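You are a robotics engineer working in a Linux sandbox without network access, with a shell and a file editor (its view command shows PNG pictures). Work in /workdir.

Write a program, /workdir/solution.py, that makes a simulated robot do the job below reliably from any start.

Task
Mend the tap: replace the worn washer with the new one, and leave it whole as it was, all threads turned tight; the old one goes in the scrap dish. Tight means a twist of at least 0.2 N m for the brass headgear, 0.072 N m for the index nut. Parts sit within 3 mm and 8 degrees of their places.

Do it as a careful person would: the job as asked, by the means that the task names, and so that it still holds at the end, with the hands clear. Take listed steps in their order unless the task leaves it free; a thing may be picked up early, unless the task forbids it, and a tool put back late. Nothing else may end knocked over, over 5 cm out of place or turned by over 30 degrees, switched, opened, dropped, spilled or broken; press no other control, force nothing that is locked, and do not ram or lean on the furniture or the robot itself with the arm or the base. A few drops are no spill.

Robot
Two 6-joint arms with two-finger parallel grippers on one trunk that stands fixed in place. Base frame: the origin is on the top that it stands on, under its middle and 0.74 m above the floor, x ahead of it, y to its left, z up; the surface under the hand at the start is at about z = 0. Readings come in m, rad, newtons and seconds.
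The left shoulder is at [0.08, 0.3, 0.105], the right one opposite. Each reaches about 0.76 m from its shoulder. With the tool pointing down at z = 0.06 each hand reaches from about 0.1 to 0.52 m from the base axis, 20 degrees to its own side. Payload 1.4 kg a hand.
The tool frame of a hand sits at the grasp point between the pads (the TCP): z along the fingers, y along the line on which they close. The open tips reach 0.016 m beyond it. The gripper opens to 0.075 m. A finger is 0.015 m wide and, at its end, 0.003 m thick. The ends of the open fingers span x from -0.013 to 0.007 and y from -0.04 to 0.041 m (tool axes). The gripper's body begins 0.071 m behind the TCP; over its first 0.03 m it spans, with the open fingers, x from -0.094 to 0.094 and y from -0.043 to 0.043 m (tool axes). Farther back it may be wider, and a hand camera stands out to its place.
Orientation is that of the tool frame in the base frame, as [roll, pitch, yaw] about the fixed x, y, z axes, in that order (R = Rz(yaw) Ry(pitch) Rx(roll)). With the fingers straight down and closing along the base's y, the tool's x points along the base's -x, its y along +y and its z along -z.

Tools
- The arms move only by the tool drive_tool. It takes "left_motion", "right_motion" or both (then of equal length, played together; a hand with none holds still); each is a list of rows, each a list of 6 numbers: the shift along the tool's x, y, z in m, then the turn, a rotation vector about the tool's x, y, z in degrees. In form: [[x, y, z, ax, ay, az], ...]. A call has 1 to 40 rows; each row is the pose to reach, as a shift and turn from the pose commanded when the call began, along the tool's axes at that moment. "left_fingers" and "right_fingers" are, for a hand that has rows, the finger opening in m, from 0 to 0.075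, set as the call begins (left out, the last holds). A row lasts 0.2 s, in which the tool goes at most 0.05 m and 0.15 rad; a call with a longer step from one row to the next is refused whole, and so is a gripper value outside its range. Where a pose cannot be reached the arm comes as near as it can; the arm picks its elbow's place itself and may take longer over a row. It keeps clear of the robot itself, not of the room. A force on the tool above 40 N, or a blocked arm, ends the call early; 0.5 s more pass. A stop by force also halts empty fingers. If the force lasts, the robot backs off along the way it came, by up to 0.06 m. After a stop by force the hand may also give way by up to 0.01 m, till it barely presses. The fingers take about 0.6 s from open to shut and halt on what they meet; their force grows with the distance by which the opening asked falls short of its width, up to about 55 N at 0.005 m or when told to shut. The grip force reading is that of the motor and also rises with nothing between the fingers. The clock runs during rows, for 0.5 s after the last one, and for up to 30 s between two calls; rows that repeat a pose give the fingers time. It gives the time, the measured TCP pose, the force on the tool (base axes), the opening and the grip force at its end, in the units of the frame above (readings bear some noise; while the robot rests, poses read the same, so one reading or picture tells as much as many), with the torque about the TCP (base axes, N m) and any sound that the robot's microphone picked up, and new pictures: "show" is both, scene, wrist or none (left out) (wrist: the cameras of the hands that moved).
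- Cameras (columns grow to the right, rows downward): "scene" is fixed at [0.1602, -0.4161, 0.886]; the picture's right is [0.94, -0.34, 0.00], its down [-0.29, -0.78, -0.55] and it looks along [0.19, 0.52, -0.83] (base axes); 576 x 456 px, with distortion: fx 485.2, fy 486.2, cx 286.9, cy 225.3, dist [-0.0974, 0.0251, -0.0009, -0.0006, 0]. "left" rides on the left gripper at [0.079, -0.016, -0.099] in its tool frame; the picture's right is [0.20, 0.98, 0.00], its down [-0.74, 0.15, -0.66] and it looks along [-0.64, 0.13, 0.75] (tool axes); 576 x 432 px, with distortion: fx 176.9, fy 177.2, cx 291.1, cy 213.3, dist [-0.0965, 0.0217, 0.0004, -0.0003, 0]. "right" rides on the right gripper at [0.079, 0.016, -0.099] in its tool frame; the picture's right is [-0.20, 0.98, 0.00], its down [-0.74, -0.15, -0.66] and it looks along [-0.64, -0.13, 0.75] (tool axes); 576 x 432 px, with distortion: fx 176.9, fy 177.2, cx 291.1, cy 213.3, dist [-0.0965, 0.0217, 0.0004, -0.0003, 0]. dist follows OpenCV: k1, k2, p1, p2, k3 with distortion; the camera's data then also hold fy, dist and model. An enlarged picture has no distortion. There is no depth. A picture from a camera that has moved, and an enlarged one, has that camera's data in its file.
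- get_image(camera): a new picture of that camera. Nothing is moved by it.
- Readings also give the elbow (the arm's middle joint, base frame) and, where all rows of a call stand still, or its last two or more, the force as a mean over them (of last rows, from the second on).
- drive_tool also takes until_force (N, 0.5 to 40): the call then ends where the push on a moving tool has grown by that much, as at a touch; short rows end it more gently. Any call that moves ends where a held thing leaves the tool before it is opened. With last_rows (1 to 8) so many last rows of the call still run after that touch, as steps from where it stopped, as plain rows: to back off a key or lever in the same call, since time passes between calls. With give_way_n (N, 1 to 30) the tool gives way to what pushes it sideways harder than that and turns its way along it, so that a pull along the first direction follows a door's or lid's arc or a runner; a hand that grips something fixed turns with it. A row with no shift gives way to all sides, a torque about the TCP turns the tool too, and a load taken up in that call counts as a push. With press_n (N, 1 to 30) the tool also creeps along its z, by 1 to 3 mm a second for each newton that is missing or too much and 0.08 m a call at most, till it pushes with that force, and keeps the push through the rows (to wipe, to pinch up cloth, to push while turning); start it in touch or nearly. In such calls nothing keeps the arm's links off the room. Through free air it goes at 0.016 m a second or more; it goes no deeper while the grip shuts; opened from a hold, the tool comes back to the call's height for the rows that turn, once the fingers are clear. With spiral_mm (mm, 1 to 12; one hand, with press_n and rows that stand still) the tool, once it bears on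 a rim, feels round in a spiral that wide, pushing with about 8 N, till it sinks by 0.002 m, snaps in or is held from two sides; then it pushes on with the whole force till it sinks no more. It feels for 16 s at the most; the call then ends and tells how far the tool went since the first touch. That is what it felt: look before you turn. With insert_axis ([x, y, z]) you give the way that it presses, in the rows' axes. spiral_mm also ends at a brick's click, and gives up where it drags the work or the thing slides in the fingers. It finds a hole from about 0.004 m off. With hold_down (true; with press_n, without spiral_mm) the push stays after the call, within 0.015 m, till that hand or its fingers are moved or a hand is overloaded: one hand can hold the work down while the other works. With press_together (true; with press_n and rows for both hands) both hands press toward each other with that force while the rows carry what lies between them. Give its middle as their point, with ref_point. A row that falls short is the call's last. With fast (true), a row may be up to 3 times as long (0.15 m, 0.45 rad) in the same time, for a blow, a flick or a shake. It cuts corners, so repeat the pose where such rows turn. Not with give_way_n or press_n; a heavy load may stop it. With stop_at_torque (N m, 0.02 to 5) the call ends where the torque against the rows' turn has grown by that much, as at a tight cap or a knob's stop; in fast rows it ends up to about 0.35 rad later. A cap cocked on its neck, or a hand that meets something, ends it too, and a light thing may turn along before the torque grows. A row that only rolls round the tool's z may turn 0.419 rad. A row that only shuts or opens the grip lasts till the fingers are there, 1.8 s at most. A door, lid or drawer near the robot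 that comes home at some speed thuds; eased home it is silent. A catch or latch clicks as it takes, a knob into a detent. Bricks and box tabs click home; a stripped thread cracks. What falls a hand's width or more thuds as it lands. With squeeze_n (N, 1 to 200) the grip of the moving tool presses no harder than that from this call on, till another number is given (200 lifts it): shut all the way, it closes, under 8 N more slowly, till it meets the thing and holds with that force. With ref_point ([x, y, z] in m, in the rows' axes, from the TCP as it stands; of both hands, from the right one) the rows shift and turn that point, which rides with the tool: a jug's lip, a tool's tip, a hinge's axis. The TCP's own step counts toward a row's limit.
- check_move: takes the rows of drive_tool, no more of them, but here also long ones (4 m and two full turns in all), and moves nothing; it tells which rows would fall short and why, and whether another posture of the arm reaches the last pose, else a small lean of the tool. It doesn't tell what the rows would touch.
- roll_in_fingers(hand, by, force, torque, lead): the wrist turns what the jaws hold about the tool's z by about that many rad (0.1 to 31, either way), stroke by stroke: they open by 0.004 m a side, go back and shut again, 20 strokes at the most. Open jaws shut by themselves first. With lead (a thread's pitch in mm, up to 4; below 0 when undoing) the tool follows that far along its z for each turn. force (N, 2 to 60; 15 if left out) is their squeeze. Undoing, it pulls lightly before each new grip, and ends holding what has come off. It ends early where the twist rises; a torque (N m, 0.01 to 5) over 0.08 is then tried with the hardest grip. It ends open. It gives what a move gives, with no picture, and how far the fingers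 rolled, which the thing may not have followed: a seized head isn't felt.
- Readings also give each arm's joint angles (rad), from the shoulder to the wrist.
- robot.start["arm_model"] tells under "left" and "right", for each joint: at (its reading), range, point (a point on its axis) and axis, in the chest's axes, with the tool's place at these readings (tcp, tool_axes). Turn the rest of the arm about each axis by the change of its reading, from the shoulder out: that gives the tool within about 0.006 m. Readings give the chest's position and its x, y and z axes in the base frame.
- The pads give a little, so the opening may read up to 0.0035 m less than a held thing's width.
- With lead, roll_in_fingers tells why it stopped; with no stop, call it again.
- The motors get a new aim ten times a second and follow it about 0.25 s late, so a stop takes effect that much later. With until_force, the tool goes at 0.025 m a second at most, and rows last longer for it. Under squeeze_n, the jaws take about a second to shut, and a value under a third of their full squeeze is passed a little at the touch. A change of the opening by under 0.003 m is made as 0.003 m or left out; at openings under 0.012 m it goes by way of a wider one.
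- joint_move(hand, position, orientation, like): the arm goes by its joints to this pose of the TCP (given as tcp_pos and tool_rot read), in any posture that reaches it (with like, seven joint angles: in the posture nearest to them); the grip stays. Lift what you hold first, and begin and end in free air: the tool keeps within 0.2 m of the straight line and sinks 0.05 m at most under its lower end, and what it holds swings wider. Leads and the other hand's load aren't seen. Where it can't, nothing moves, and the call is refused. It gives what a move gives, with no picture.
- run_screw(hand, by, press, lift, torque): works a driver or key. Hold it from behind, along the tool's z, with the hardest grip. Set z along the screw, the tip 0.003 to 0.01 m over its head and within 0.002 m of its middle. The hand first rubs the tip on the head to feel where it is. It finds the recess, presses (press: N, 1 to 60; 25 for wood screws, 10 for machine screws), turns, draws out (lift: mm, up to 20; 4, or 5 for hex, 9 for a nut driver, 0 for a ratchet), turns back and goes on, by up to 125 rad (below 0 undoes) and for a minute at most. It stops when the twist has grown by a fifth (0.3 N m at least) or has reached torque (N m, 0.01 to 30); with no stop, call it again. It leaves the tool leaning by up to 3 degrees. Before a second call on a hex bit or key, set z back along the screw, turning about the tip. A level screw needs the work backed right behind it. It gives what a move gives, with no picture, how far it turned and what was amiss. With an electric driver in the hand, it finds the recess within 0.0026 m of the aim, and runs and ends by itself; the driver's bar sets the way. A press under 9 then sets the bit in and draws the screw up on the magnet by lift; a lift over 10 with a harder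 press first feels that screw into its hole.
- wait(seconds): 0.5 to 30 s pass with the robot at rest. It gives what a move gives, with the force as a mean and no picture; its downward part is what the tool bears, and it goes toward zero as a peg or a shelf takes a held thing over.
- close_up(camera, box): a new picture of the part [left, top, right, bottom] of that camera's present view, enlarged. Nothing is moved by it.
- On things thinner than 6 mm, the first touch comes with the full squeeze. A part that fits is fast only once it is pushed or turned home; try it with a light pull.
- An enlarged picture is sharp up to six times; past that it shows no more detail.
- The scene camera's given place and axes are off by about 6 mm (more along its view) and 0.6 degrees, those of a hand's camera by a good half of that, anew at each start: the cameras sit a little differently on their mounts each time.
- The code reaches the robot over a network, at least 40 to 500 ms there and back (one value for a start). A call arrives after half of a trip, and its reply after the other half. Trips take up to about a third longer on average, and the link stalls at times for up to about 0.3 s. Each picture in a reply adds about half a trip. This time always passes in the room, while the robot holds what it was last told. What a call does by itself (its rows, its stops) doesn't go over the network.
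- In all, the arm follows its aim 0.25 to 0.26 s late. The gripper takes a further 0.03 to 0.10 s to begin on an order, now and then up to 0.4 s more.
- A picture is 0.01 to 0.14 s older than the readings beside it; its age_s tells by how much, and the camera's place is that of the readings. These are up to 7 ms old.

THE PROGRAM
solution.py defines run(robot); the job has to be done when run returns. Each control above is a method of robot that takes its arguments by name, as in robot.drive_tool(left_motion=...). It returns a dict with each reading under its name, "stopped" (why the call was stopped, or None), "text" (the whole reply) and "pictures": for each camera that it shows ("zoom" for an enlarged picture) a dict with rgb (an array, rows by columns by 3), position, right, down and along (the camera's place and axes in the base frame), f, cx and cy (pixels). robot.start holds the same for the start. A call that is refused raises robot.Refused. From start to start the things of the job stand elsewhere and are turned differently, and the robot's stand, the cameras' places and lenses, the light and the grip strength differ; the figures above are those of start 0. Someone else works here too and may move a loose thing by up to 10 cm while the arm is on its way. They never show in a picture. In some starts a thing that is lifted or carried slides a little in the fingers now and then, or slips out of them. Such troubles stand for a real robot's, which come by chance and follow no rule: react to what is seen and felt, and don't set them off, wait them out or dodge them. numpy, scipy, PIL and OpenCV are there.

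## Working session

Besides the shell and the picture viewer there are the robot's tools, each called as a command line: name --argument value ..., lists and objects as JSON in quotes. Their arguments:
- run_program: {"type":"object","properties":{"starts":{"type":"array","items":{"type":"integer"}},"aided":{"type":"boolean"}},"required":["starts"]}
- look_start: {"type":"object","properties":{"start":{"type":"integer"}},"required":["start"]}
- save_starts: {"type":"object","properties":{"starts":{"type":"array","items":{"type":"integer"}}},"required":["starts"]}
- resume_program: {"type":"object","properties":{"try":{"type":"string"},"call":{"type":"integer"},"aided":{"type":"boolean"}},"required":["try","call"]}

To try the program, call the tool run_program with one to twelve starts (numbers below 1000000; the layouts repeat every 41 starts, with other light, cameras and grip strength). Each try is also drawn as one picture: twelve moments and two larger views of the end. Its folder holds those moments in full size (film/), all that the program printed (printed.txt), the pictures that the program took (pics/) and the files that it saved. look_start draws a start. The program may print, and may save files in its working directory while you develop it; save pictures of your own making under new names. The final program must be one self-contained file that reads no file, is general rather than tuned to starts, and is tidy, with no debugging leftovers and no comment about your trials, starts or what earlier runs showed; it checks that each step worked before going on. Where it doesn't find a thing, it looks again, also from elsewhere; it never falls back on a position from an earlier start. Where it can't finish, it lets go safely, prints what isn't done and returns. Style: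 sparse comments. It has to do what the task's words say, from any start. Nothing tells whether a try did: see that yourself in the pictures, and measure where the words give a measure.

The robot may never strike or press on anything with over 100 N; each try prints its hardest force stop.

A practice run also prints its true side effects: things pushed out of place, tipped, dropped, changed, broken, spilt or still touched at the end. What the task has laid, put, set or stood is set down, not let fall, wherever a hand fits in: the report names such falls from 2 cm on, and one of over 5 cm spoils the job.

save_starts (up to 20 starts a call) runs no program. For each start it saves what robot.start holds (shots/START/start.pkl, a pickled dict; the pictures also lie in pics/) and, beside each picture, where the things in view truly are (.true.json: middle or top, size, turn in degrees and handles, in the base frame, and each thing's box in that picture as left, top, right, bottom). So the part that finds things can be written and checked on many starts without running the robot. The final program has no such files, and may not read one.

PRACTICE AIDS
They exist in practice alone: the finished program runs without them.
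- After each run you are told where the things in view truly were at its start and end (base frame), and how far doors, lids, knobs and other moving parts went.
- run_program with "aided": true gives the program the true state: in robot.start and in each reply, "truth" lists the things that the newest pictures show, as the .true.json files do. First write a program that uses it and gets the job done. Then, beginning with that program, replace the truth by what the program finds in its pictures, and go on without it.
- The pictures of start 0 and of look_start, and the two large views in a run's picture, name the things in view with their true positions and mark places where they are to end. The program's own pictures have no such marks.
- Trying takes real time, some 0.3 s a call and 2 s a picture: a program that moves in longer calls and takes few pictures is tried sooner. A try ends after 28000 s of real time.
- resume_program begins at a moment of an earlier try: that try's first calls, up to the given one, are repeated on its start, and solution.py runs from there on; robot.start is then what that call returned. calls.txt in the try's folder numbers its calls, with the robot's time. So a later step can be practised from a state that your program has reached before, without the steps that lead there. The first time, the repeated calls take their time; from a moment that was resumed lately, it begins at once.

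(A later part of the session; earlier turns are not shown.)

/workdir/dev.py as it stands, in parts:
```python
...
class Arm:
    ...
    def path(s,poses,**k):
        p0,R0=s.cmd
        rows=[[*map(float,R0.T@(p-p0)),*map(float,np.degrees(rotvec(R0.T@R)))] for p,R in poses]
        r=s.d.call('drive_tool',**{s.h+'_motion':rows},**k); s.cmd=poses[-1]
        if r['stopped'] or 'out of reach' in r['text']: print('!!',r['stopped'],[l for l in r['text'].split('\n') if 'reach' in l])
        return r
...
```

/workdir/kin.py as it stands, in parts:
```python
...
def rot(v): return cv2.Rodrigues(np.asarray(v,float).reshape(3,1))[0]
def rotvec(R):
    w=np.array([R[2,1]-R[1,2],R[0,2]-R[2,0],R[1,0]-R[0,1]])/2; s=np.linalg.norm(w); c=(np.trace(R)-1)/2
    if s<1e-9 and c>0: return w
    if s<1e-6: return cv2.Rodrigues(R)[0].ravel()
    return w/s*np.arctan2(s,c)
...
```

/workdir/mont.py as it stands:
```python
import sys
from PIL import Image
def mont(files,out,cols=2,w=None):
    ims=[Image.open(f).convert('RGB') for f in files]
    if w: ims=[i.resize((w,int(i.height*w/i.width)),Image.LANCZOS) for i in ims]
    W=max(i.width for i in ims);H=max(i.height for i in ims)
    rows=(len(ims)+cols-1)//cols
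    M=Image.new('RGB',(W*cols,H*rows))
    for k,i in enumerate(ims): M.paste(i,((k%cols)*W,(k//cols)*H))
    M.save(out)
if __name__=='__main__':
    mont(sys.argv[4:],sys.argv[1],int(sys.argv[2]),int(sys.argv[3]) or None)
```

run_program --starts '[0]' --aided true

```text
start 0: the program ran to its end; ended at 56 s after 58 calls; force stops 0; side effects: none; picture: runs/006_start0/film.png
truly, at the start (base frame, m): new washer middle [0.433, -0.032, 0.029], turned -34.0 degrees; brass headgear middle [0.375, 0.1, 0.1], turned -90.0 degrees; chrome shroud middle [0.375, 0.1, 0.086], turned -90.0 degrees; cross handle middle [0.375, 0.1, 0.121], turned -90.0 degrees; marker ring middle [0.375, 0.1, 0.129], turned -90.0 degrees; index nut middle [0.375, 0.1, 0.139], turned -90.0 degrees; tap scrap top [0.375, 0.275, 0.013], turned -90.0 degrees; red shorts middle [0.411, -0.294, 0.033], its own corners (two of the hem, then the upper outer ends) [[0.363, -0.284, 0.001], [0.369, -0.402, 0.001], [0.478, -0.414, 0.005], [0.504, -0.266, 0.003]], the middle of its top edge [0.433, -0.371, 0.001], 18% lying open; scrap dish middle [0.375, 0.275, 0.02], turned -90.0 degrees; spare tap body middle [0.358, 0.1, 0.039], turned -90.0 degrees; tap mending board middle [0.345, 0.1, 0.005], turned -90.0 degrees; teal t-shirt middle [0.419, 0.525, 0.035], its own corners (two of the hem, then the upper outer ends) [[0.338, 0.53, 0.002], [0.414, 0.548, 0.001], [0.435, 0.427, 0.001], [0.358, 0.598, 0.003]], the middle of its top edge [0.511, 0.472, 0.002], 17% lying open; tea towel middle [0.722, -0.261, 0.191], its own corners [[0.856, -0.25, 0.088], [0.611, -0.25, 0.066], [0.593, -0.272, 0.082], [0.833, -0.266, 0.065]], 10% lying open; tap leaflet middle [0.673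, 0.097, 0.133], turned -91.0 degrees; tea towel middle [0.784, -0.259, -0.104], its own corners [[0.927, -0.249, -0.205], [0.661, -0.246, -0.229], [0.642, -0.265, -0.205], [0.913, -0.268, -0.225]], 10% lying open
truly, at the end (base frame, m): new washer middle [0.433, -0.032, 0.029], turned -34.0 degrees; brass headgear middle [0.375, 0.1, 0.1], turned -90.0 degrees; chrome shroud middle [0.375, 0.1, 0.086], turned -90.0 degrees; cross handle middle [0.375, 0.1, 0.121], turned -90.0 degrees; marker ring middle [0.375, 0.1, 0.129], turned -90.0 degrees; index nut middle [0.375, 0.1, 0.139], turned -90.0 degrees; tap scrap top [0.375, 0.275, 0.013], turned -90.0 degrees; tap mending board middle [0.345, 0.1, 0.005], turned -90.0 degrees; spare tap body middle [0.358, 0.1, 0.039], turned -90.0 degrees; red shorts middle [0.411, -0.294, 0.033], its own corners (two of the hem, then the upper outer ends) [[0.363, -0.284, 0.001], [0.369, -0.402, 0.001], [0.478, -0.414, 0.004], [0.504, -0.266, 0.003]], the middle of its top edge [0.433, -0.371, 0.001], 18% lying open; scrap dish middle [0.375, 0.275, 0.02], turned -90.0 degrees; tap leaflet middle [0.673, 0.097, 0.133], turned -91.0 degrees
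.8 1475.9 1565.7 1194.9] lag [ -6.2 -29.7  16.4   2.2 -11.3  39. ] dp [ 3.5 -1.5 -6.9] F [4.3, -2.7, 2.8] [0.02, -0.02, -0.05]
15  t13.3 q [ 447.7  287.1 1286.4 1463.  1565.  1630.1] lag [ -6.9 -23.9  13.7 -23.2 -11.5  33.5] dp [-3.   0.6 -6. ] F [3.9, -1.5, 2.2] [0.0, 0.02, -0.04]
18  t15.4 q [ 448.5  330.3 1196.7 1465.2 1564.7 1271.7] lag [ -1.1  17.4 -19.6  12.9 -10.3 -37.9] dp [0.3 0.7 1. ] F [-3.6, 1.9, -3.4] [0.01, -0.03, 0.02]
21  t19.1 q [ 559.7  438.8 1034.8 1480.8 1569.    35.5] lag [  6.5  18.1 -13.8   8.4   2.  -35. ] dp [-1.   1.3  3.1] F [-3.9, 2.2, -2.4] [-0.03, -0.03, -0.01]
24  t22.3 q [ 655.4  439.3 1060.7 1497.4 1569.6 -868. ] lag [ 10.  -27.7  18.5  14.5  15.1 -38.4] dp [ 5.7 -4.2 -5.9] F [4.4, -2.8, 2.6] [-0.07, 0.0, 0.04]
27  t24.9 q [  684.2   345.   1207.8  1486.   1576.  -1364.9] lag [  6.3 -32.   20.6 -24.5  12.2 -40.3] dp [-1.4  1.1 -7. ] F [4.4, -2.3, 2.3] [0.0, 0.05, 0.05]
30  t27.2 q [ 675.5  392.  1099.8 1491.9 1575.2 -942.7] lag [-10.1  19.6 -20.7  20.    9.5  36.2] dp [-1.5 -4.4  1.8] F [-3.5, 3.2, -3.3] [-0.07, 0.0, -0.04]
33  t30.3 q [ 575.   441.3 1027.3 1499.8 1573.3  -35.1] lag [ -8.7  15.6  -6.3 -10.6  -2.4  35.6] dp [-4.7  1.5  4. ] F [-2.9, 1.8, -2.1] [0.01, 0.02, -0.04]
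36  t32.3 q [ 573.3  135.8 1373.3 1154.5 1573.3  -11.8] lag [ -7.  -22.9  31.7 -54.4  -2.2  12.3] dp [-5.3  1.4 -2.1] F [2.7, -2.5, 2.5] [0.08, 0.05, -0.03]
!! None ['left hand out of reach, approached as far as the arm can: row 4 (row 4: joint 4 at its end (1 is at the shoulder); short by 0.006 m and 0.035 rad)']
41  t38.0 q [1027.9  610.   979.6 1497.3 1601.2  286.9] lag [   5.9   77.3 -101.7   79.1  -30.3  -38.5] dp [4.3 3.9 4.1] F [-2.5, 5.8, -2.5] [-0.02, -0.06, 0.04]
42  t41.5 q [  101.6  -251.9  1922.2  1321.9   820.3 -1379.1] lag [  9.2  -4.8  18.2  26.  -28.9 -35.6] dp [ 9.7 -5.2  2.1] F [2.0, -0.6, 0.8] [-0.05, -0.06, -0.08]
43  t44.2 q [ 972.2  560.5 1100.1 1488.7 1590.7  968.7] lag [ -3.8  19.4 -46.6  19.5 -19.9  -0.4] dp [-1.4  5.3 -4.5] F [2.7, -4.2, 1.5] [0.05, -0.04, -0.01]
47  t47.0 q [ 970.9  557.9 1107.  1481.1 1588.4  969.4] lag [ -2.5  22.1 -53.6  27.1 -17.6  -1.1] dp [-1.1  5.  -5.2] F [2.3, -3.8, 1.0] [0.04, 0.03, -0.01]
51  t51.2 q [1027.1  609.5  965.3 1514.  1589.9  281.1] lag [  6.7  77.9 -87.4  62.3 -19.  -32.7] dp [2.4 4.5 8. ] F [-3.5, 5.5, -2.8] [-0.02, -0.08, 0.02]
55  t54.8 q [1103.5  613.8  960.3 1515.1 1589.5 -424.9] lag [  8.2  52.  -46.3  46.6 -18.7 -34.3] dp [4.6 1.8 8.2] F [1.1, -2.4, 1.6] [-0.02, -0.02, 0.02]
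```

```bash
cd /workdir; D=$(ls -d runs/* | tail -1); ls $D/pics | grep png | tr '\n' ' '; python3 mont.py /tmp/a.png 4 0 $(ls $D/pics/*zoom.png | head -12);  python3 mont.py /tmp/b.png 3 0 $(ls $D/pics/*.png | tail -12)
```

```text
000_left.png 000_right.png 000_scene.png 004_left.png 005_zoom.png 008_left.png 009_zoom.png 011_left.png 012_zoom.png 015_left.png 016_zoom.png 018_left.png 019_zoom.png 021_left.png 022_zoom.png 025_left.png 026_zoom.png 028_left.png 029_zoom.png 032_left.png 033_zoom.png 035_left.png 036_zoom.png 039_left.png 040_zoom.png 042_left.png 043_zoom.png 051_right.png 052_zoom.png 053_zoom.png 056_right.png 057_zoom.png 058_zoom.png 060_right.png 061_zoom.png 062_zoom.png 065_right.png 066_zoom.png 067_zoom.png 
```

View /tmp/a.png

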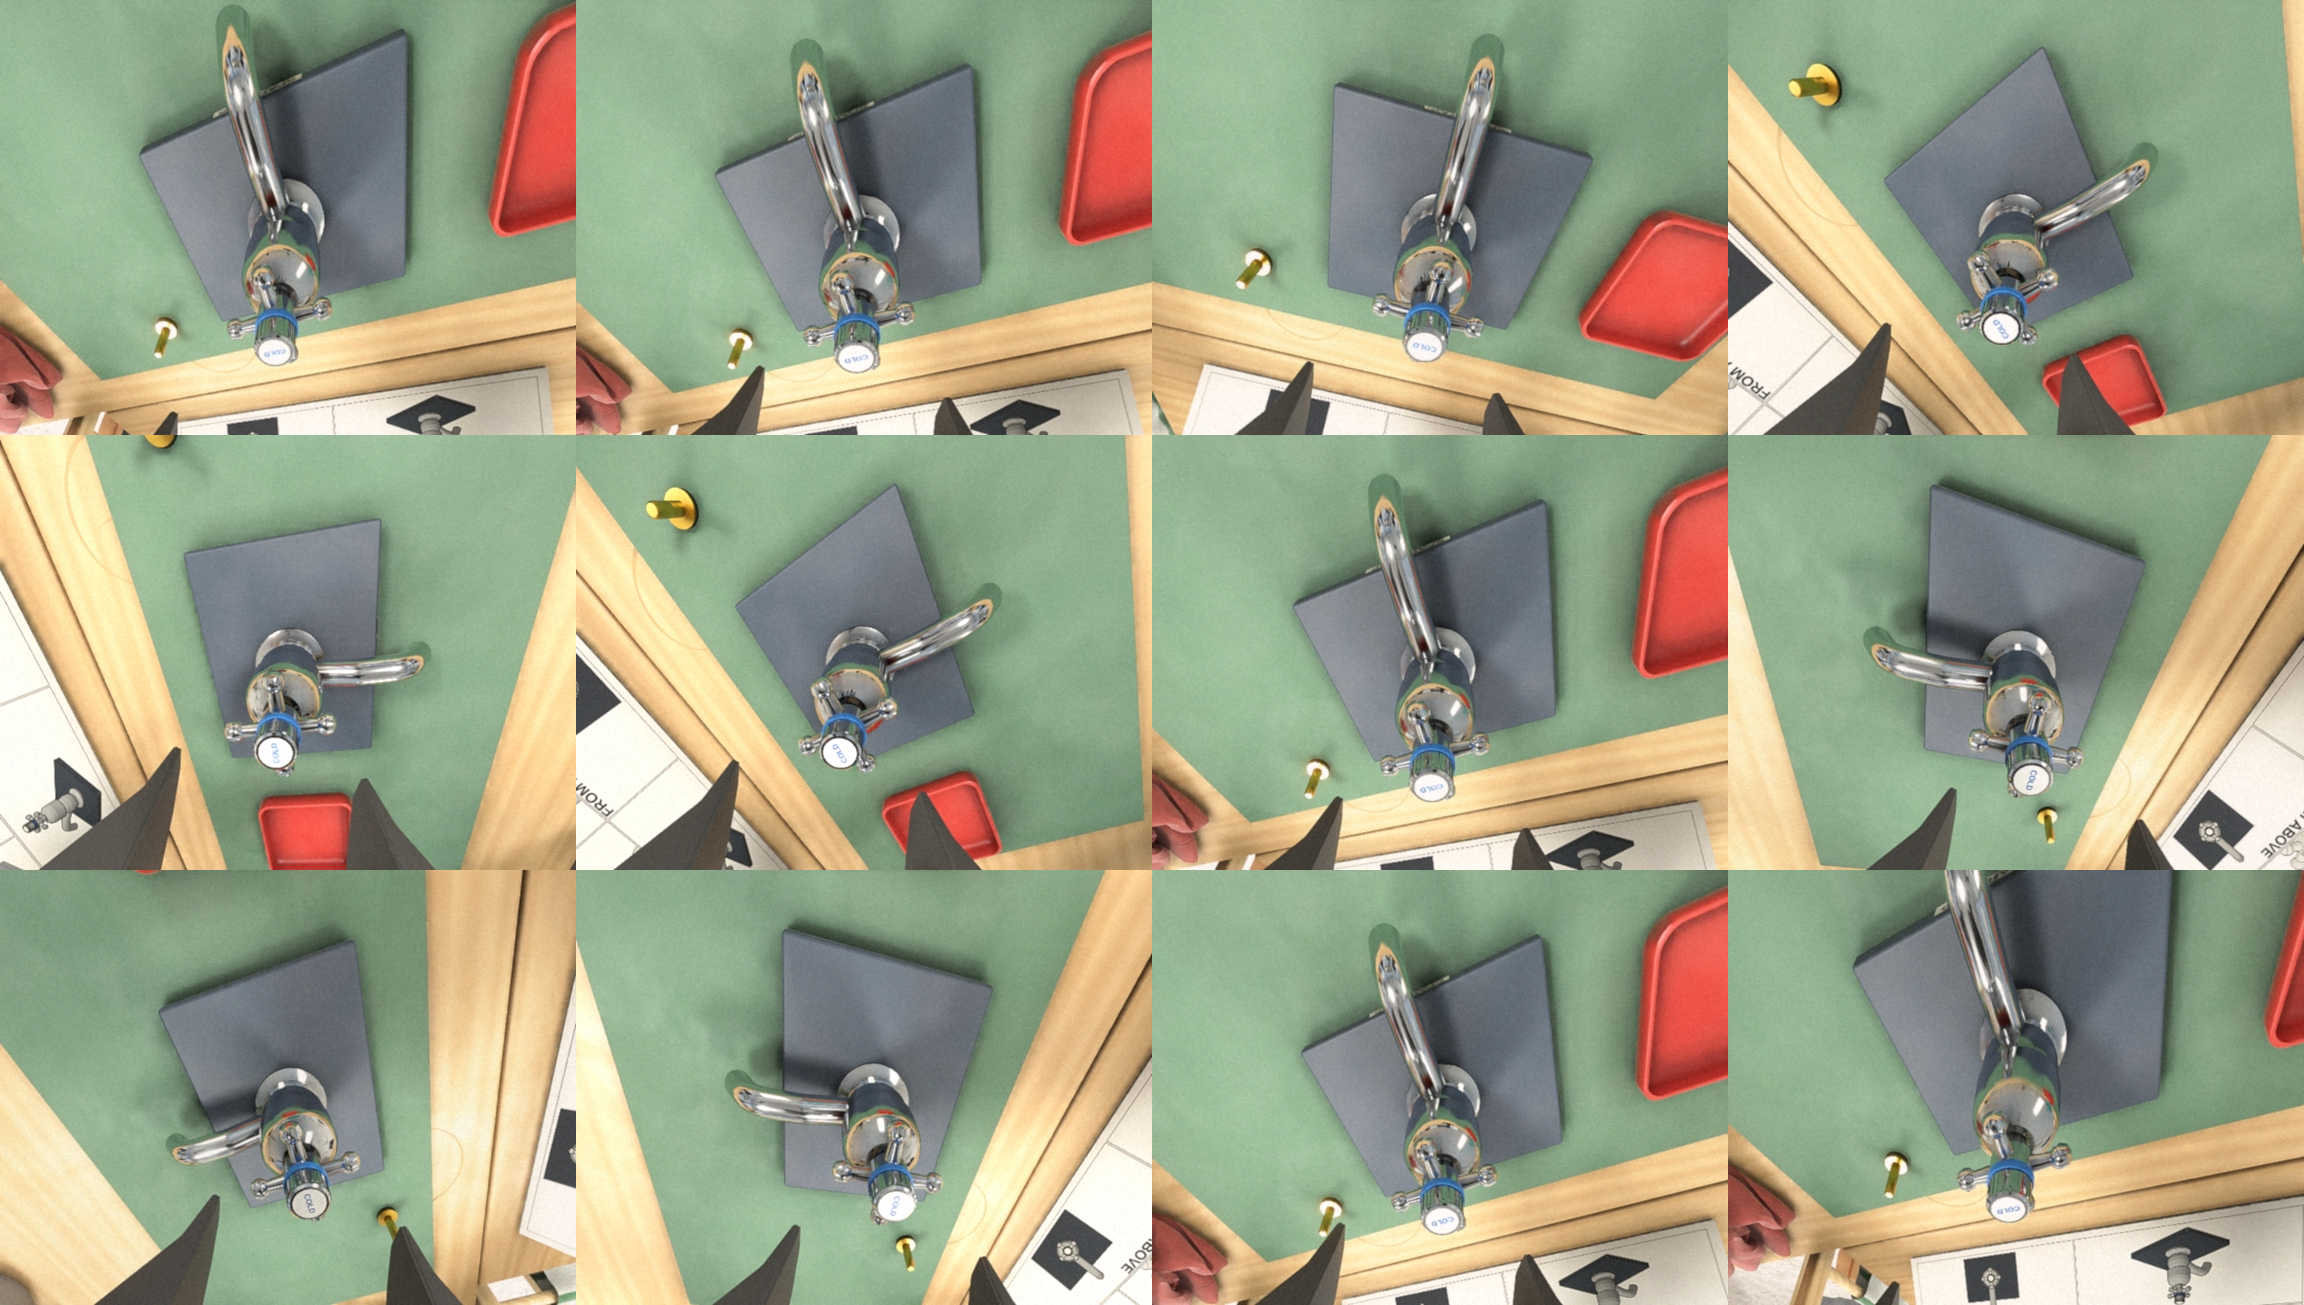

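View /tmp/b.png

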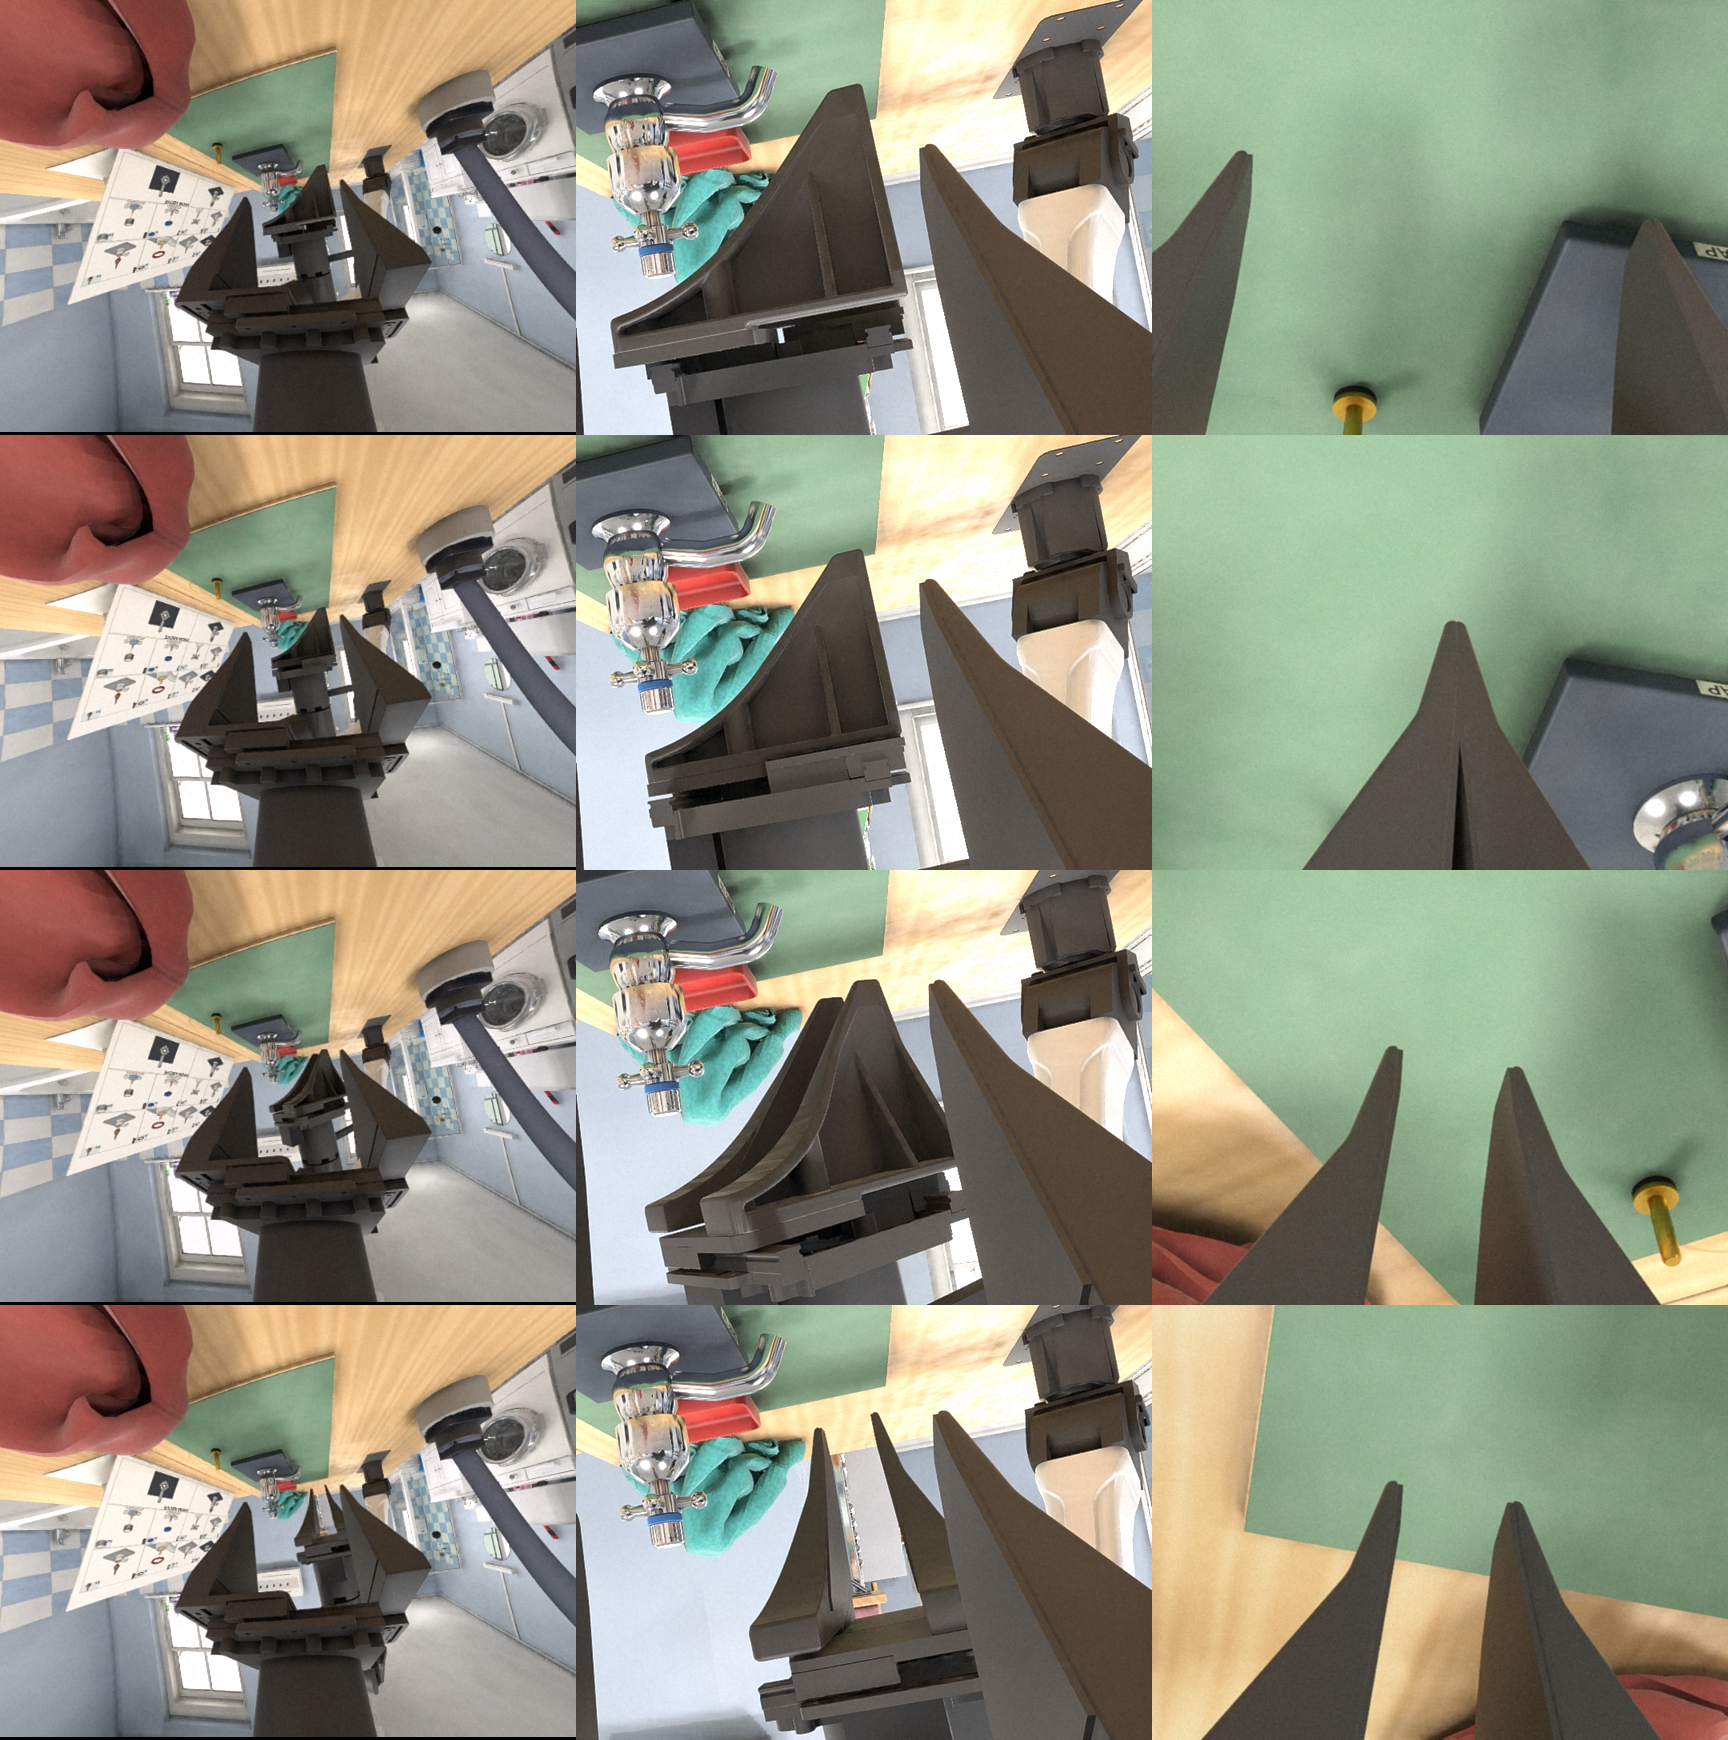

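```bash
cd /workdir; cat > vis.py <<'E'
import numpy as np, cv2, json
from kin import rot, rotvec
from scipy.ndimage import gaussian_filter1d
Z=np.array([0,0,1.])
def unit(v): return v/np.linalg.norm(v,axis=-1,keepdims=True)
class View:
    def __init__(s,pic):
        s.rgb=np.asarray(pic['rgb']); s.c=np.array(pic['position'],float)
        U,_,V=np.linalg.svd(np.array([pic['right'],pic['down'],pic['along']],float).T); s.R=U@V
        s.f=np.array([pic['f'],pic.get('fy',pic['f'])]); s.pp=np.array([pic['cx'],pic['cy']]); s.dist=pic.get('dist')
        s.h,s.w=s.rgb.shape[:2]
    def moved(s,c,R):
        v=object.__new__(View); v.__dict__.update(s.__dict__); v.c=c; v.R=R; return v
    def px(s,P):
        d=(P-s.c)@s.R; xy=d[...,:2]/np.maximum(d[...,2:],1e-3)
        if s.dist is not None:
            k1,k2,p1,p2,_=s.dist; x,y=xy[...,0],xy[...,1]; r=x*x+y*y; g=1+k1*r+k2*r*r
            xy=np.stack([x*g+2*p1*x*y+p2*(r+2*x*x),y*g+p1*(r+2*y*y)+2*p2*x*y],-1)
        return xy*s.f+s.pp
    def ray(s,uv):
        xy=(np.array(uv,float)-s.pp)/s.f
        if s.dist is not None: xy=cv2.undistortPoints(xy.reshape(-1,1,2),np.eye(3),np.array(s.dist,float)).reshape(xy.shape)
        return unit(np.concatenate([xy,np.ones(xy.shape[:-1]+(1,))],-1)@s.R.T)
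    def on_z(s,uv,z):
        r=s.ray(uv); return s.c+r*((z-s.c[2])/r[...,2:])
def load(path):
    p=json.load(open(path[:-4]+'.json')); p['rgb']=cv2.imread(path)[...,::-1].copy(); return View(p)
def sample(F,uv):
    uv=np.asarray(uv,np.float32); sh=uv.shape[:-1]; uv=uv.reshape(-1,sh[-1],2)
    out=cv2.remap(F,uv[...,0].copy(),uv[...,1].copy(),cv2.INTER_LINEAR,borderMode=cv2.BORDER_REPLICATE)
    return out.reshape(sh+F.shape[2:])
PL=dict(hx=.06,hy=.075,top=.019,rho=.0015,bx=-.03,by=0,bhx=.135,bhy=.25,bz=.009)
def bench_edges(c,PL=PL):
    P=[];N=[];K=[]
    for ax,sg in [(0,1),(0,-1),(1,1),(1,-1)]:
        n=np.eye(3)[ax]*sg; t=np.eye(3)[1-ax]; h=[PL['hx'],PL['hy']]; rho=PL['rho']
        near=c@n>h[ax]
        e=n*(h[ax]-rho)+Z*(PL['bz']+rho if near else PL['top']-rho)
        m=unit(np.cross(t,e-c)); m*=np.sign(m@n)
        s=np.linspace(-1,1,40)[:,None]*(h[1-ax]-.004)
        P.append(e+m*rho+s*t); N.append(np.tile(m,(40,1))); K+=[0]*40
        h=[PL['bhx'],PL['bhy']]
        s=np.linspace(-1,1,60)[:,None]*(h[1-ax]-.006)
        P.append(np.array([PL['bx'],PL['by'],PL['bz']])+n*h[ax]+s*t)
        m=unit(np.cross(t,P[-1][0]-c)); m*=-np.sign(m@n)
        N.append(np.tile(m,(60,1))); K+=[1]*60
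    T=np.concatenate([np.tile(np.eye(3)[1-ax],(100,1)) for ax in (0,0,1,1)])
    return np.concatenate(P),np.concatenate(N),T,np.array(K)
def normals(v,P,N,T):
    uv=v.px(P); t=unit(v.px(P+T*1e-4)-uv+1e-12); n=np.stack([t[:,1],-t[:,0]],1)
    n*=np.sign(((v.px(P+N*1e-4)-uv)*n).sum(1))[:,None]
    ok=(uv>3).all(1)&(uv<[v.w-4,v.h-4]).all(1)&((P-v.c)@v.R[:,2]>0.02)
    return uv,n,ok
def greens(v,sig=0.8):
    I=cv2.GaussianBlur(v.rgb.astype(np.float32),(0,0),sig)+4
    L=np.log(I); g=2*L[...,1]-L[...,0]-L[...,2]
    m=(g>0.3)&(L[...,1]>L[...,0]+0.03)&(L[...,1]>L[...,2])&(I[...,1]>40)
    col=np.median(I[m],0); I=I/col
    return I
def scan(F,uv,n,reach,sig=1.0):
    s=np.arange(-reach-3,reach+3.01,.5)
    prof=sample(F,uv[:,None]+s[None,:,None]*n[:,None])
    g=gaussian_filter1d(prof,sig*2,axis=1,order=1,mode='nearest')*2
    k=g[:,6:-6].argmax(1)+6; i=np.arange(len(k))
    a,b,c=g[i,k-1],g[i,k],g[i,k+1]
    return s[k]+.25*np.clip((a-c)/np.minimum(a-2*b+c,-1e-9),-2,2),b*((b>=a)&(b>=c))
def fit_bench(v,wide=True,PL=PL,dbg=None,use=(0,1)):
    I=greens(v); Fs=[I[...,1]-0.62*I[...,2],I[...,1]-0.62*I[...,0]]
    if wide:
        L=np.log(I); G=np.exp(-((L[...,1]-L[...,0])**2+(L[...,1]-L[...,2])**2)/(2*.15**2)).astype(np.float32); G=cv2.GaussianBlur(G,(0,0),2)
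        best=(-1e9,)
        for roll in np.radians([-6,-3,0,3,6]):
            u=v.moved(v.c,v.R@rot([0,0,roll])); P,N,T,K=bench_edges(u.c,PL); uv,n,ok=normals(u,P,N,T)
            ok&=K==0; uv,n=uv[ok],n[ok]; g=np.arange(-.2,.2001,.008)*v.f[0]; S=np.stack(np.meshgrid(g,g),-1).reshape(-1,1,2); dd=.018*v.f[0]
            sc=(sample(G,S+uv+dd*n)-sample(G,S+uv-dd*n)).sum(1); k=sc.argmax()
            if sc[k]>best[0]: best=(sc[k],u,uv.mean(0),S[k,0])
        _,u,m,S=best; a,b=u.ray(m+S),u.ray(m); v=u.moved(u.c,rot(np.cross(a,b))@u.R)
    for it,reach in enumerate([14,10,8,12,8,5,3,2,2] if wide else [8,5,3,2,2]):
        P,N,T,K=bench_edges(v.c,PL); uv,n,ok=normals(v,P,N,T)
        ok&=np.isin(K,use)
        if wide and it<3: ok&=K==0
        P,K,uv,n=P[ok],K[ok],uv[ok],n[ok]
        o,g=np.zeros((2,len(P)))
        for k in (0,1):
            if (K==k).any(): o[K==k],g[K==k]=scan(Fs[k],uv[K==k],n[K==k],reach)
        e=uv+n*o[:,None]
        out=np.log(sample(I,(e+n*4)[None])[0]); ins=np.log(sample(I,(e-n*4)[None])[0])
        good=(g>.015)&(np.abs(out[:,1]-out[:,0])<.15)&(np.abs(out[:,1]-out[:,2])<.17)
        good&=np.where(K==0,ins[:,2]-ins[:,1]>.25,ins[:,0]-ins[:,1]>.25)
        P,n,e,K=P[good],n[good],e[good],K[good]
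        for _ in range(3):
            res=lambda x:((v.moved(v.c+x[:3],rot(x[3:])@v.R).px(P)-e)*n).sum(1)
            r=res(np.zeros(6)); Jm=np.array([(res(d*1e-5)-r)/1e-5 for d in np.eye(6)]).T
            w=1/(1+(r/(reach*.25))**2); H=Jm.T@(Jm*w[:,None])+np.diag([1e3]*3+[30]*3)
            x=-np.linalg.solve(H,Jm.T@(w*r)); v=v.moved(v.c+x[:3],rot(x[3:])@v.R)
    v.obs=(P,n,e,K,r,good,ok); v.cov=np.linalg.inv(H)
    return v
def draw(v,pts,out=None,col=(255,0,255),up=2,im=None):
    if im is None: im=cv2.resize(v.rgb,None,fx=up,fy=up,interpolation=cv2.INTER_CUBIC)
    for u in np.asarray(pts).reshape(-1,2):
        if np.abs(u).max()<5000: cv2.circle(im,tuple(int(round(a)) for a in (u+.5)*up-.5),1,col,-1)
    if out: cv2.imwrite(out,im[...,::-1])
    return im
E
cat > /tmp/t.py <<'E'
import sys,glob,time; sys.path.insert(0,'/workdir')
from dev import *; from vis import *
T=np.array([.375,.1,0])
fs=sorted(glob.glob('runs/006_start0/pics/*.png'))[3:27]
for f in fs:
    v=load(f); v.c=v.c-T; t=time.time(); u=fit_bench(v); P,n,e,K,r=u.obs[:5]
    print(f[-12:],(u.c-v.c)*1000,np.degrees(rotvec(u.R@v.R.T)),(K==0).sum(),(K==1).sum(),np.median(np.abs(r)).round(2),round(time.time()-t,2))
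    draw(u,e,'/tmp/f_'+f[-12:].replace('/',''),up=1)
E
python3 /tmp/t.py; python3 mont.py /tmp/a.png 2 0 /tmp/f_015* /tmp/f_016* /tmp/f_028* /tmp/f_029*
```

```text
004_left.png [-11.0645   6.8049   3.6367] [-0.6332 -0.4944  1.9301] 79 139 0.21 0.12
005_zoom.png [-34.3843   5.2263 -18.4056] [-0.8515 -5.9074  1.2618] 38 55 0.21 0.09
008_left.png [-11.8338  -6.3398   5.219 ] [ 0.9162 -1.0827  2.3658] 71 129 0.19 0.09
009_zoom.png [-32.3284   7.7115 -20.2677] [-1.0799 -6.5817  0.8317] 45 48 0.17 0.09
011_left.png [ -9.7115 -11.0753   5.0473] [ 1.2453 -0.9122  1.7786] 76 120 0.23 0.09
012_zoom.png [-20.7628  -6.0834  -6.1477] [ 0.7703 -3.5183  1.5516] 77 64 0.4 0.09
015_left.png [-0.0239 -5.9865  6.4024] [0.6445 0.1169 1.4419] 129 126 0.32 0.09
016_zoom.png [ -6.3557 -15.6505  -4.4493] [ 2.5971 -1.3924  1.4307] 99 50 0.31 0.09
018_left.png [ 6.3842 -5.886   7.1819] [0.7692 0.7347 1.3751] 128 111 0.24 0.09
019_zoom.png [  9.0933 -11.549    0.9737] [1.8641 1.5931 0.8033] 88 57 0.35 0.1
021_left.png [ 0.0401 -5.5907  7.6217] [ 0.5339 -0.069   1.7988] 130 131 0.29 0.09
022_zoom.png [-0.2366 -5.0362  8.2345] [ 0.3275 -0.1119  1.7481] 52 109 0.15 0.09
025_left.png [-10.0432  -5.0596   6.5232] [ 0.8744 -0.6186  1.9071] 74 139 0.28 0.1
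026_zoom.png [-32.3347   8.2205 -20.221 ] [-1.195  -6.5677  0.7358] 44 50 0.18 0.09
028_left.png [-2.1718  5.2323  7.7887] [0.2562 0.3741 1.9254] 69 131 0.33 0.09
029_zoom.png [-10.1247   7.5168   7.4263] [ 0.0488 -0.9139  1.9832] 2 69 0.08 0.09
032_left.png [-0.7901  7.9426  7.6429] [0.1821 0.1237 1.8782] 80 132 0.37 0.09
033_zoom.png [ 5.2919 10.9896  5.32  ] [-0.1569  1.1945  1.8132] 9 67 0.14 0.09
035_left.png [-1.2795  4.5427  8.351 ] [0.0572 0.4896 1.3895] 58 130 0.26 0.09
036_zoom.png [-3.0582  6.6219  8.2236] [0.0023 0.261  1.4905] 10 65 0.11 0.08
039_left.png [-11.0193  -5.8851   6.8444] [ 1.0245 -0.7063  1.2701] 76 148 0.28 0.09
040_zoom.png [-33.7815   7.2128 -21.0248] [-0.9614 -6.7281  0.3418] 47 47 0.17 0.09
042_left.png [-9.0109  7.5939  4.0153] [-0.5687  0.2286  0.9376] 46 114 0.18 0.07
043_zoom.png [-36.4787 -24.1142   6.5796] [ 2.8313 -2.9424  4.2005] 25 64 0.13 0.07
```

View /tmp/a.png

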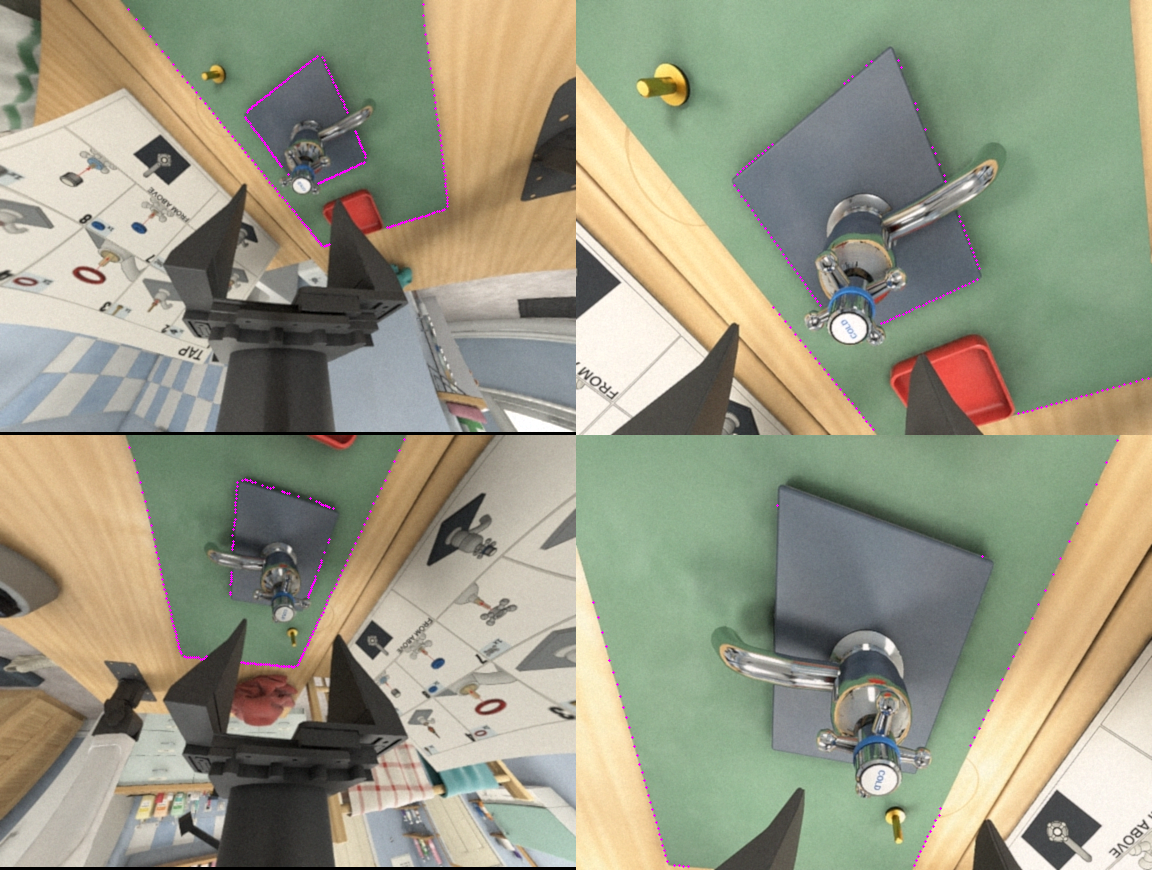

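```bash
cd /workdir; cat > ba.py <<'E'
import sys,glob,time; sys.path.insert(0,'/workdir')
from dev import *; from vis import *
import vis
from scipy.optimize import least_squares
T=np.array([.375,.1,0])
fs=sorted(glob.glob('runs/006_start0/pics/*.png'))[3:27]
V=[];V0=[]
for f in fs:
    v=load(f); v.c=v.c-T; V0.append(v)
    if 'left' in f: u=fit_bench(v)
    V.append(v.moved(u.c,u.R))
PLx=dict(PL)
keys=['hx','hy','top','bx','by','bhx','rho']
def disc(v):
    uv=v.px(np.array([0,0,.146])); r=.008*v.f[0]/np.linalg.norm(v.c-[0,0,.146])
    I=v.rgb.astype(float); m=((I.min(2)>150)|((I[...,2]>150)&(I[...,2]>I[...,0]+10))).astype(np.uint8)
    m=cv2.morphologyEx(m,cv2.MORPH_OPEN,np.ones((3,3)))
    n,lab,st,ce=cv2.connectedComponentsWithStats(m); k=lab[int(uv[1]),int(uv[0])]
    if k==0 or st[k,4]>5*r*r: return None
    c=cv2.findContours((lab==k).astype(np.uint8),cv2.RETR_EXTERNAL,cv2.CHAIN_APPROX_NONE)[0][0]
    return np.array(cv2.fitEllipse(c)[0])
D=[disc(v) if 'zoom' in f else None for v,f in zip(V,fs)]
print([d is not None for d in D])
for reach in [10,6,4,3,3]:
    obs=[]
    for v in V:
        I=greens(v); Fs=[I[...,1]-0.62*I[...,2],I[...,1]-0.62*I[...,0]]
        P,N,Tt,K=bench_edges(v.c,PLx); uv,n,ok=normals(v,P,N,Tt); o,g=np.zeros((2,len(P)))
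        for k in (0,1): o[K==k],g[K==k]=scan(Fs[k],uv[K==k],n[K==k],reach)
        e=uv+n*o[:,None]
        out=np.log(sample(I,(e+n*4)[None])[0]); ins=np.log(sample(I,(e-n*4)[None])[0])
        good=ok&(g>.015)&(np.abs(out[:,1]-out[:,0])<.15)&(np.abs(out[:,1]-out[:,2])<.17)&np.where(K==0,ins[:,2]-ins[:,1]>.25,ins[:,0]-ins[:,1]>.25)
        obs.append((good,e,n,K))
    def unpack(x):
        pl=dict(PLx); 
        for k,a in zip(keys,x): pl[k]+=a
        y=x[len(keys)+3:].reshape(-1,6)
        return pl,[V[i].moved(V[i].c+y[i//2][:3],rot(y[i//2][3:])@V[i].R) for i in range(len(V))]
    def res(x,split=False):
        pl,W=unpack(x); r=[]
        for v,(good,e,n,K),d in zip(W,obs,D):
            r.append(((v.px(bench_edges(v.c,pl)[0])-e)*n).sum(1)[good])
        if split: return r
        for v,d in zip(W,D):
            if d is not None: r.append(v.px(np.array([0,0,.146])+x[len(keys):len(keys)+3])-d)
        return np.concatenate(r)
    s=least_squares(res,np.zeros(len(keys)+3+3*len(V)),loss='soft_l1',f_scale=.5,x_scale=.01,max_nfev=6)
    rr=res(s.x,True); PLx,V=unpack(s.x); print({k:round(PLx[k]*1000,2) for k in keys},s.x[len(keys):len(keys)+3]*1000,np.median(np.abs(s.fun)))
for f,v,u,r,(good,e,n,K) in zip(fs,V0,V,rr,obs):
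    side=(np.arange(400)//100)[good]
    print(f[-12:],np.round((u.c-v.c)*1000,1),np.round(np.degrees(rotvec(u.R@v.R.T)),2),[[round(float(np.median(r[(side==i)&(K[good]==k)])),2) if ((side==i)&(K[good]==k)).any() else None for i in range(4)] for k in (0,1)])
E
time python3 ba.py
```

```text
[False, False, False, False, False, False, False, True, False, True, False, True, False, False, False, True, False, True, False, False, False, False, False, False]
{'hx': np.float64(60.72), 'hy': np.float64(75.97), 'top': np.float64(21.8), 'bx': np.float64(-31.27), 'by': np.float64(0.4), 'bhx': np.float64(134.58), 'rho': np.float64(1.23)} [ 1.3372 -0.0967  0.9195] 0.38513148966263233
{'hx': np.float64(61.06), 'hy': np.float64(76.51), 'top': np.float64(23.69), 'bx': np.float64(-31.09), 'by': np.float64(0.31), 'bhx': np.float64(134.68), 'rho': np.float64(4.95)} [ 1.4585 -0.8861 -1.8932] 0.28827850282646417
{'hx': np.float64(61.16), 'hy': np.float64(76.62), 'top': np.float64(24.82), 'bx': np.float64(-31.03), 'by': np.float64(0.03), 'bhx': np.float64(134.7), 'rho': np.float64(6.67)} [ 1.1558 -0.0176 -0.0378] 0.2824281222732533
{'hx': np.float64(61.3), 'hy': np.float64(76.71), 'top': np.float64(26.77), 'bx': np.float64(-30.83), 'by': np.float64(-0.25), 'bhx': np.float64(134.75), 'rho': np.float64(9.37)} [ 0.5769 -0.0728  0.2054] 0.2837364533021187
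{'hx': np.float64(61.37), 'hy': np.float64(76.74), 'top': np.float64(27.79), 'bx': np.float64(-30.74), 'by': np.float64(-0.39), 'bhx': np.float64(134.79), 'rho': np.float64(10.73)} [ 0.3928 -0.0797  0.2855] 0.28796092173751286
004_left.png [-10.8   0.7   4.7] [ 0.02 -0.43  1.96] [[0.1, -0.19, -0.85, -0.27], [-0.27, None, -0.07, -0.02]]
005_zoom.png [-10.8   0.8   4.7] [ 0.02 -0.43  1.96] [[-0.12, 2.36, -0.06, -0.17], [0.15, None, None, -0.09]]
008_left.png [-10.1   0.2   5.5] [ 0.29 -0.53  1.89] [[0.47, -0.64, -0.89, -0.06], [-0.6, -0.07, 0.08, -0.15]]
009_zoom.png [-9.9 -0.   5.3] [ 0.24 -0.62  1.89] [[-0.28, 3.34, 0.34, None], [0.22, None, None, 0.24]]
011_left.png [-9.3 -5.8  5.4] [ 0.57 -0.64  1.59] [[0.2, -0.55, 0.18, -0.36], [-0.23, None, -0.36, 0.08]]
012_zoom.png [-9.5 -5.2  5.5] [ 0.61 -0.66  1.34] [[0.14, 0.33, -0.2, 0.28], [0.11, None, 0.5, None]]
015_left.png [-3.3 -8.   6.4] [ 0.66 -0.37  1.48] [[-0.16, -0.02, 0.52, -0.28], [0.08, -0.02, -0.44, None]]
016_zoom.png [-3.5 -7.8  6.7] [ 0.71 -0.38  1.23] [[0.18, 0.2, 0.16, 0.69], [0.11, 0.09, 0.39, None]]
018_left.png [ 2.3 -8.1  7. ] [0.83 0.08 1.49] [[-0.32, 0.05, 0.49, -0.32], [0.15, -0.23, -0.04, None]]
019_zoom.png [ 1.8 -8.   6.9] [0.84 0.06 1.28] [[-0.01, -0.16, 0.3, 0.89], [0.18, 0.19, None, None]]
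021_left.png [-3.5 -7.4  7.5] [ 0.64 -0.49  1.41] [[0.05, -0.26, 0.26, -0.12], [0.06, -0.44, 0.03, None]]
022_zoom.png [-3.2 -7.7  7.6] [ 0.6  -0.48  1.7 ] [[-0.01, 0.25, 0.4, 0.49], [0.2, 0.31, 0.04, None]]
025_left.png [-9.9  0.   5.8] [ 0.32 -0.62  1.82] [[-0.03, -0.1, -0.57, -0.26], [-0.24, 0.02, 0.11, -0.13]]
026_zoom.png [-10.2  -0.6   5.8] [ 0.28 -0.62  2.05] [[0.23, 0.92, 0.52, -0.29], [-0.02, None, None, 0.21]]
028_left.png [-6.6  8.1  6.8] [-0.01 -0.23  1.87] [[-0.05, -0.49, -0.65, 0.02], [-0.37, 0.05, None, 0.04]]
029_zoom.png [-6.7  8.1  6.8] [-0.02 -0.23  1.96] [[-0.06, -0.1, 2.49, -0.28], [0.2, -0.1, None, 0.62]]
032_left.png [-2.3 10.7  7.6] [-0.05 -0.06  1.71] [[-0.31, -0.32, -0.56, 0.2], [-0.28, -0.23, None, -0.12]]
033_zoom.png [-2.8 11.   7.3] [-0.03  0.    2.  ] [[0.79, -1.06, 1.35, 0.18], [0.03, 0.16, None, 0.26]]
035_left.png [-6.8  7.   6.9] [-0.21 -0.13  1.59] [[0.32, -0.66, -0.26, -0.3], [-0.66, 0.04, None, 0.04]]
036_zoom.png [-6.   6.9  7.1] [-0.2  -0.21  1.37] [[-0.57, 0.99, None, -0.47], [0.32, -0.09, None, None]]
039_left.png [-11.8  -0.8   5.8] [ 0.35 -0.75  1.39] [[0.41, -1.07, -0.48, -0.47], [-0.5, -0.3, -0.16, 0.13]]
040_zoom.png [-11.7  -0.2   5.7] [ 0.41 -0.79  1.11] [[-0.18, 2.04, -0.16, None], [0.35, None, None, 0.03]]
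042_left.png [-14.7   0.1   2.1] [-0.09 -0.75  1.52] [[-0.41, 0.24, 0.22, -0.67], [0.49, None, -0.28, 0.28]]
043_zoom.png [-15.    0.6   2.6] [-0.   -0.63  1.53] [[1.22, None, -1.11, 0.47], [-0.26, None, None, -0.28]]
real	0m24.177s
user	0m27.003s
sys	0m0.184s
```

```bash
cd /workdir; python3 - <<'E'
import cv2,numpy as np
P='runs/006_start0/pics/'
a=cv2.imread(P+'005_zoom.png')[10:130,280:440]; b=cv2.imread(P+'029_zoom.png')[30:150,180:340]; c=cv2.imread(P+'053_zoom.png')[200:320,390:550]
cv2.imwrite('/tmp/a.png',cv2.resize(np.hstack([a,b,c]),None,fx=3,fy=3,interpolation=cv2.INTER_NEAREST))
im=cv2.imread(P+'005_zoom.png')[...,::-1]
print(im[35:70,360])
E
```

```text
[[ 97 121  98]
 [ 96 120  98]
 [ 98 120  96]
 [ 92 113  90]
 [ 93 115  93]
 [ 90 112  89]
 [ 90 109  90]
 [ 88 110  90]
 [ 86 109  88]
 [ 85 105  84]
 [ 86 103  86]
 [ 84 100  86]
 [ 68  82  72]
 [ 59  70  67]
 [ 60  72  70]
 [ 67  78  77]
 [ 66  75  76]
 [ 63  74  75]
 [ 69  77  80]
 [ 80  89  95]
 [ 91 101 109]
 [107 117 125]
 [118 127 136]
 [119 130 137]
 [114 125 130]
 [111 121 128]
 [109 116 125]
 [106 114 122]
 [108 116 125]
 [110 119 127]
 [106 115 123]
 [103 112 121]
 [102 112 121]
 [106 115 122]
 [103 113 120]]
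```

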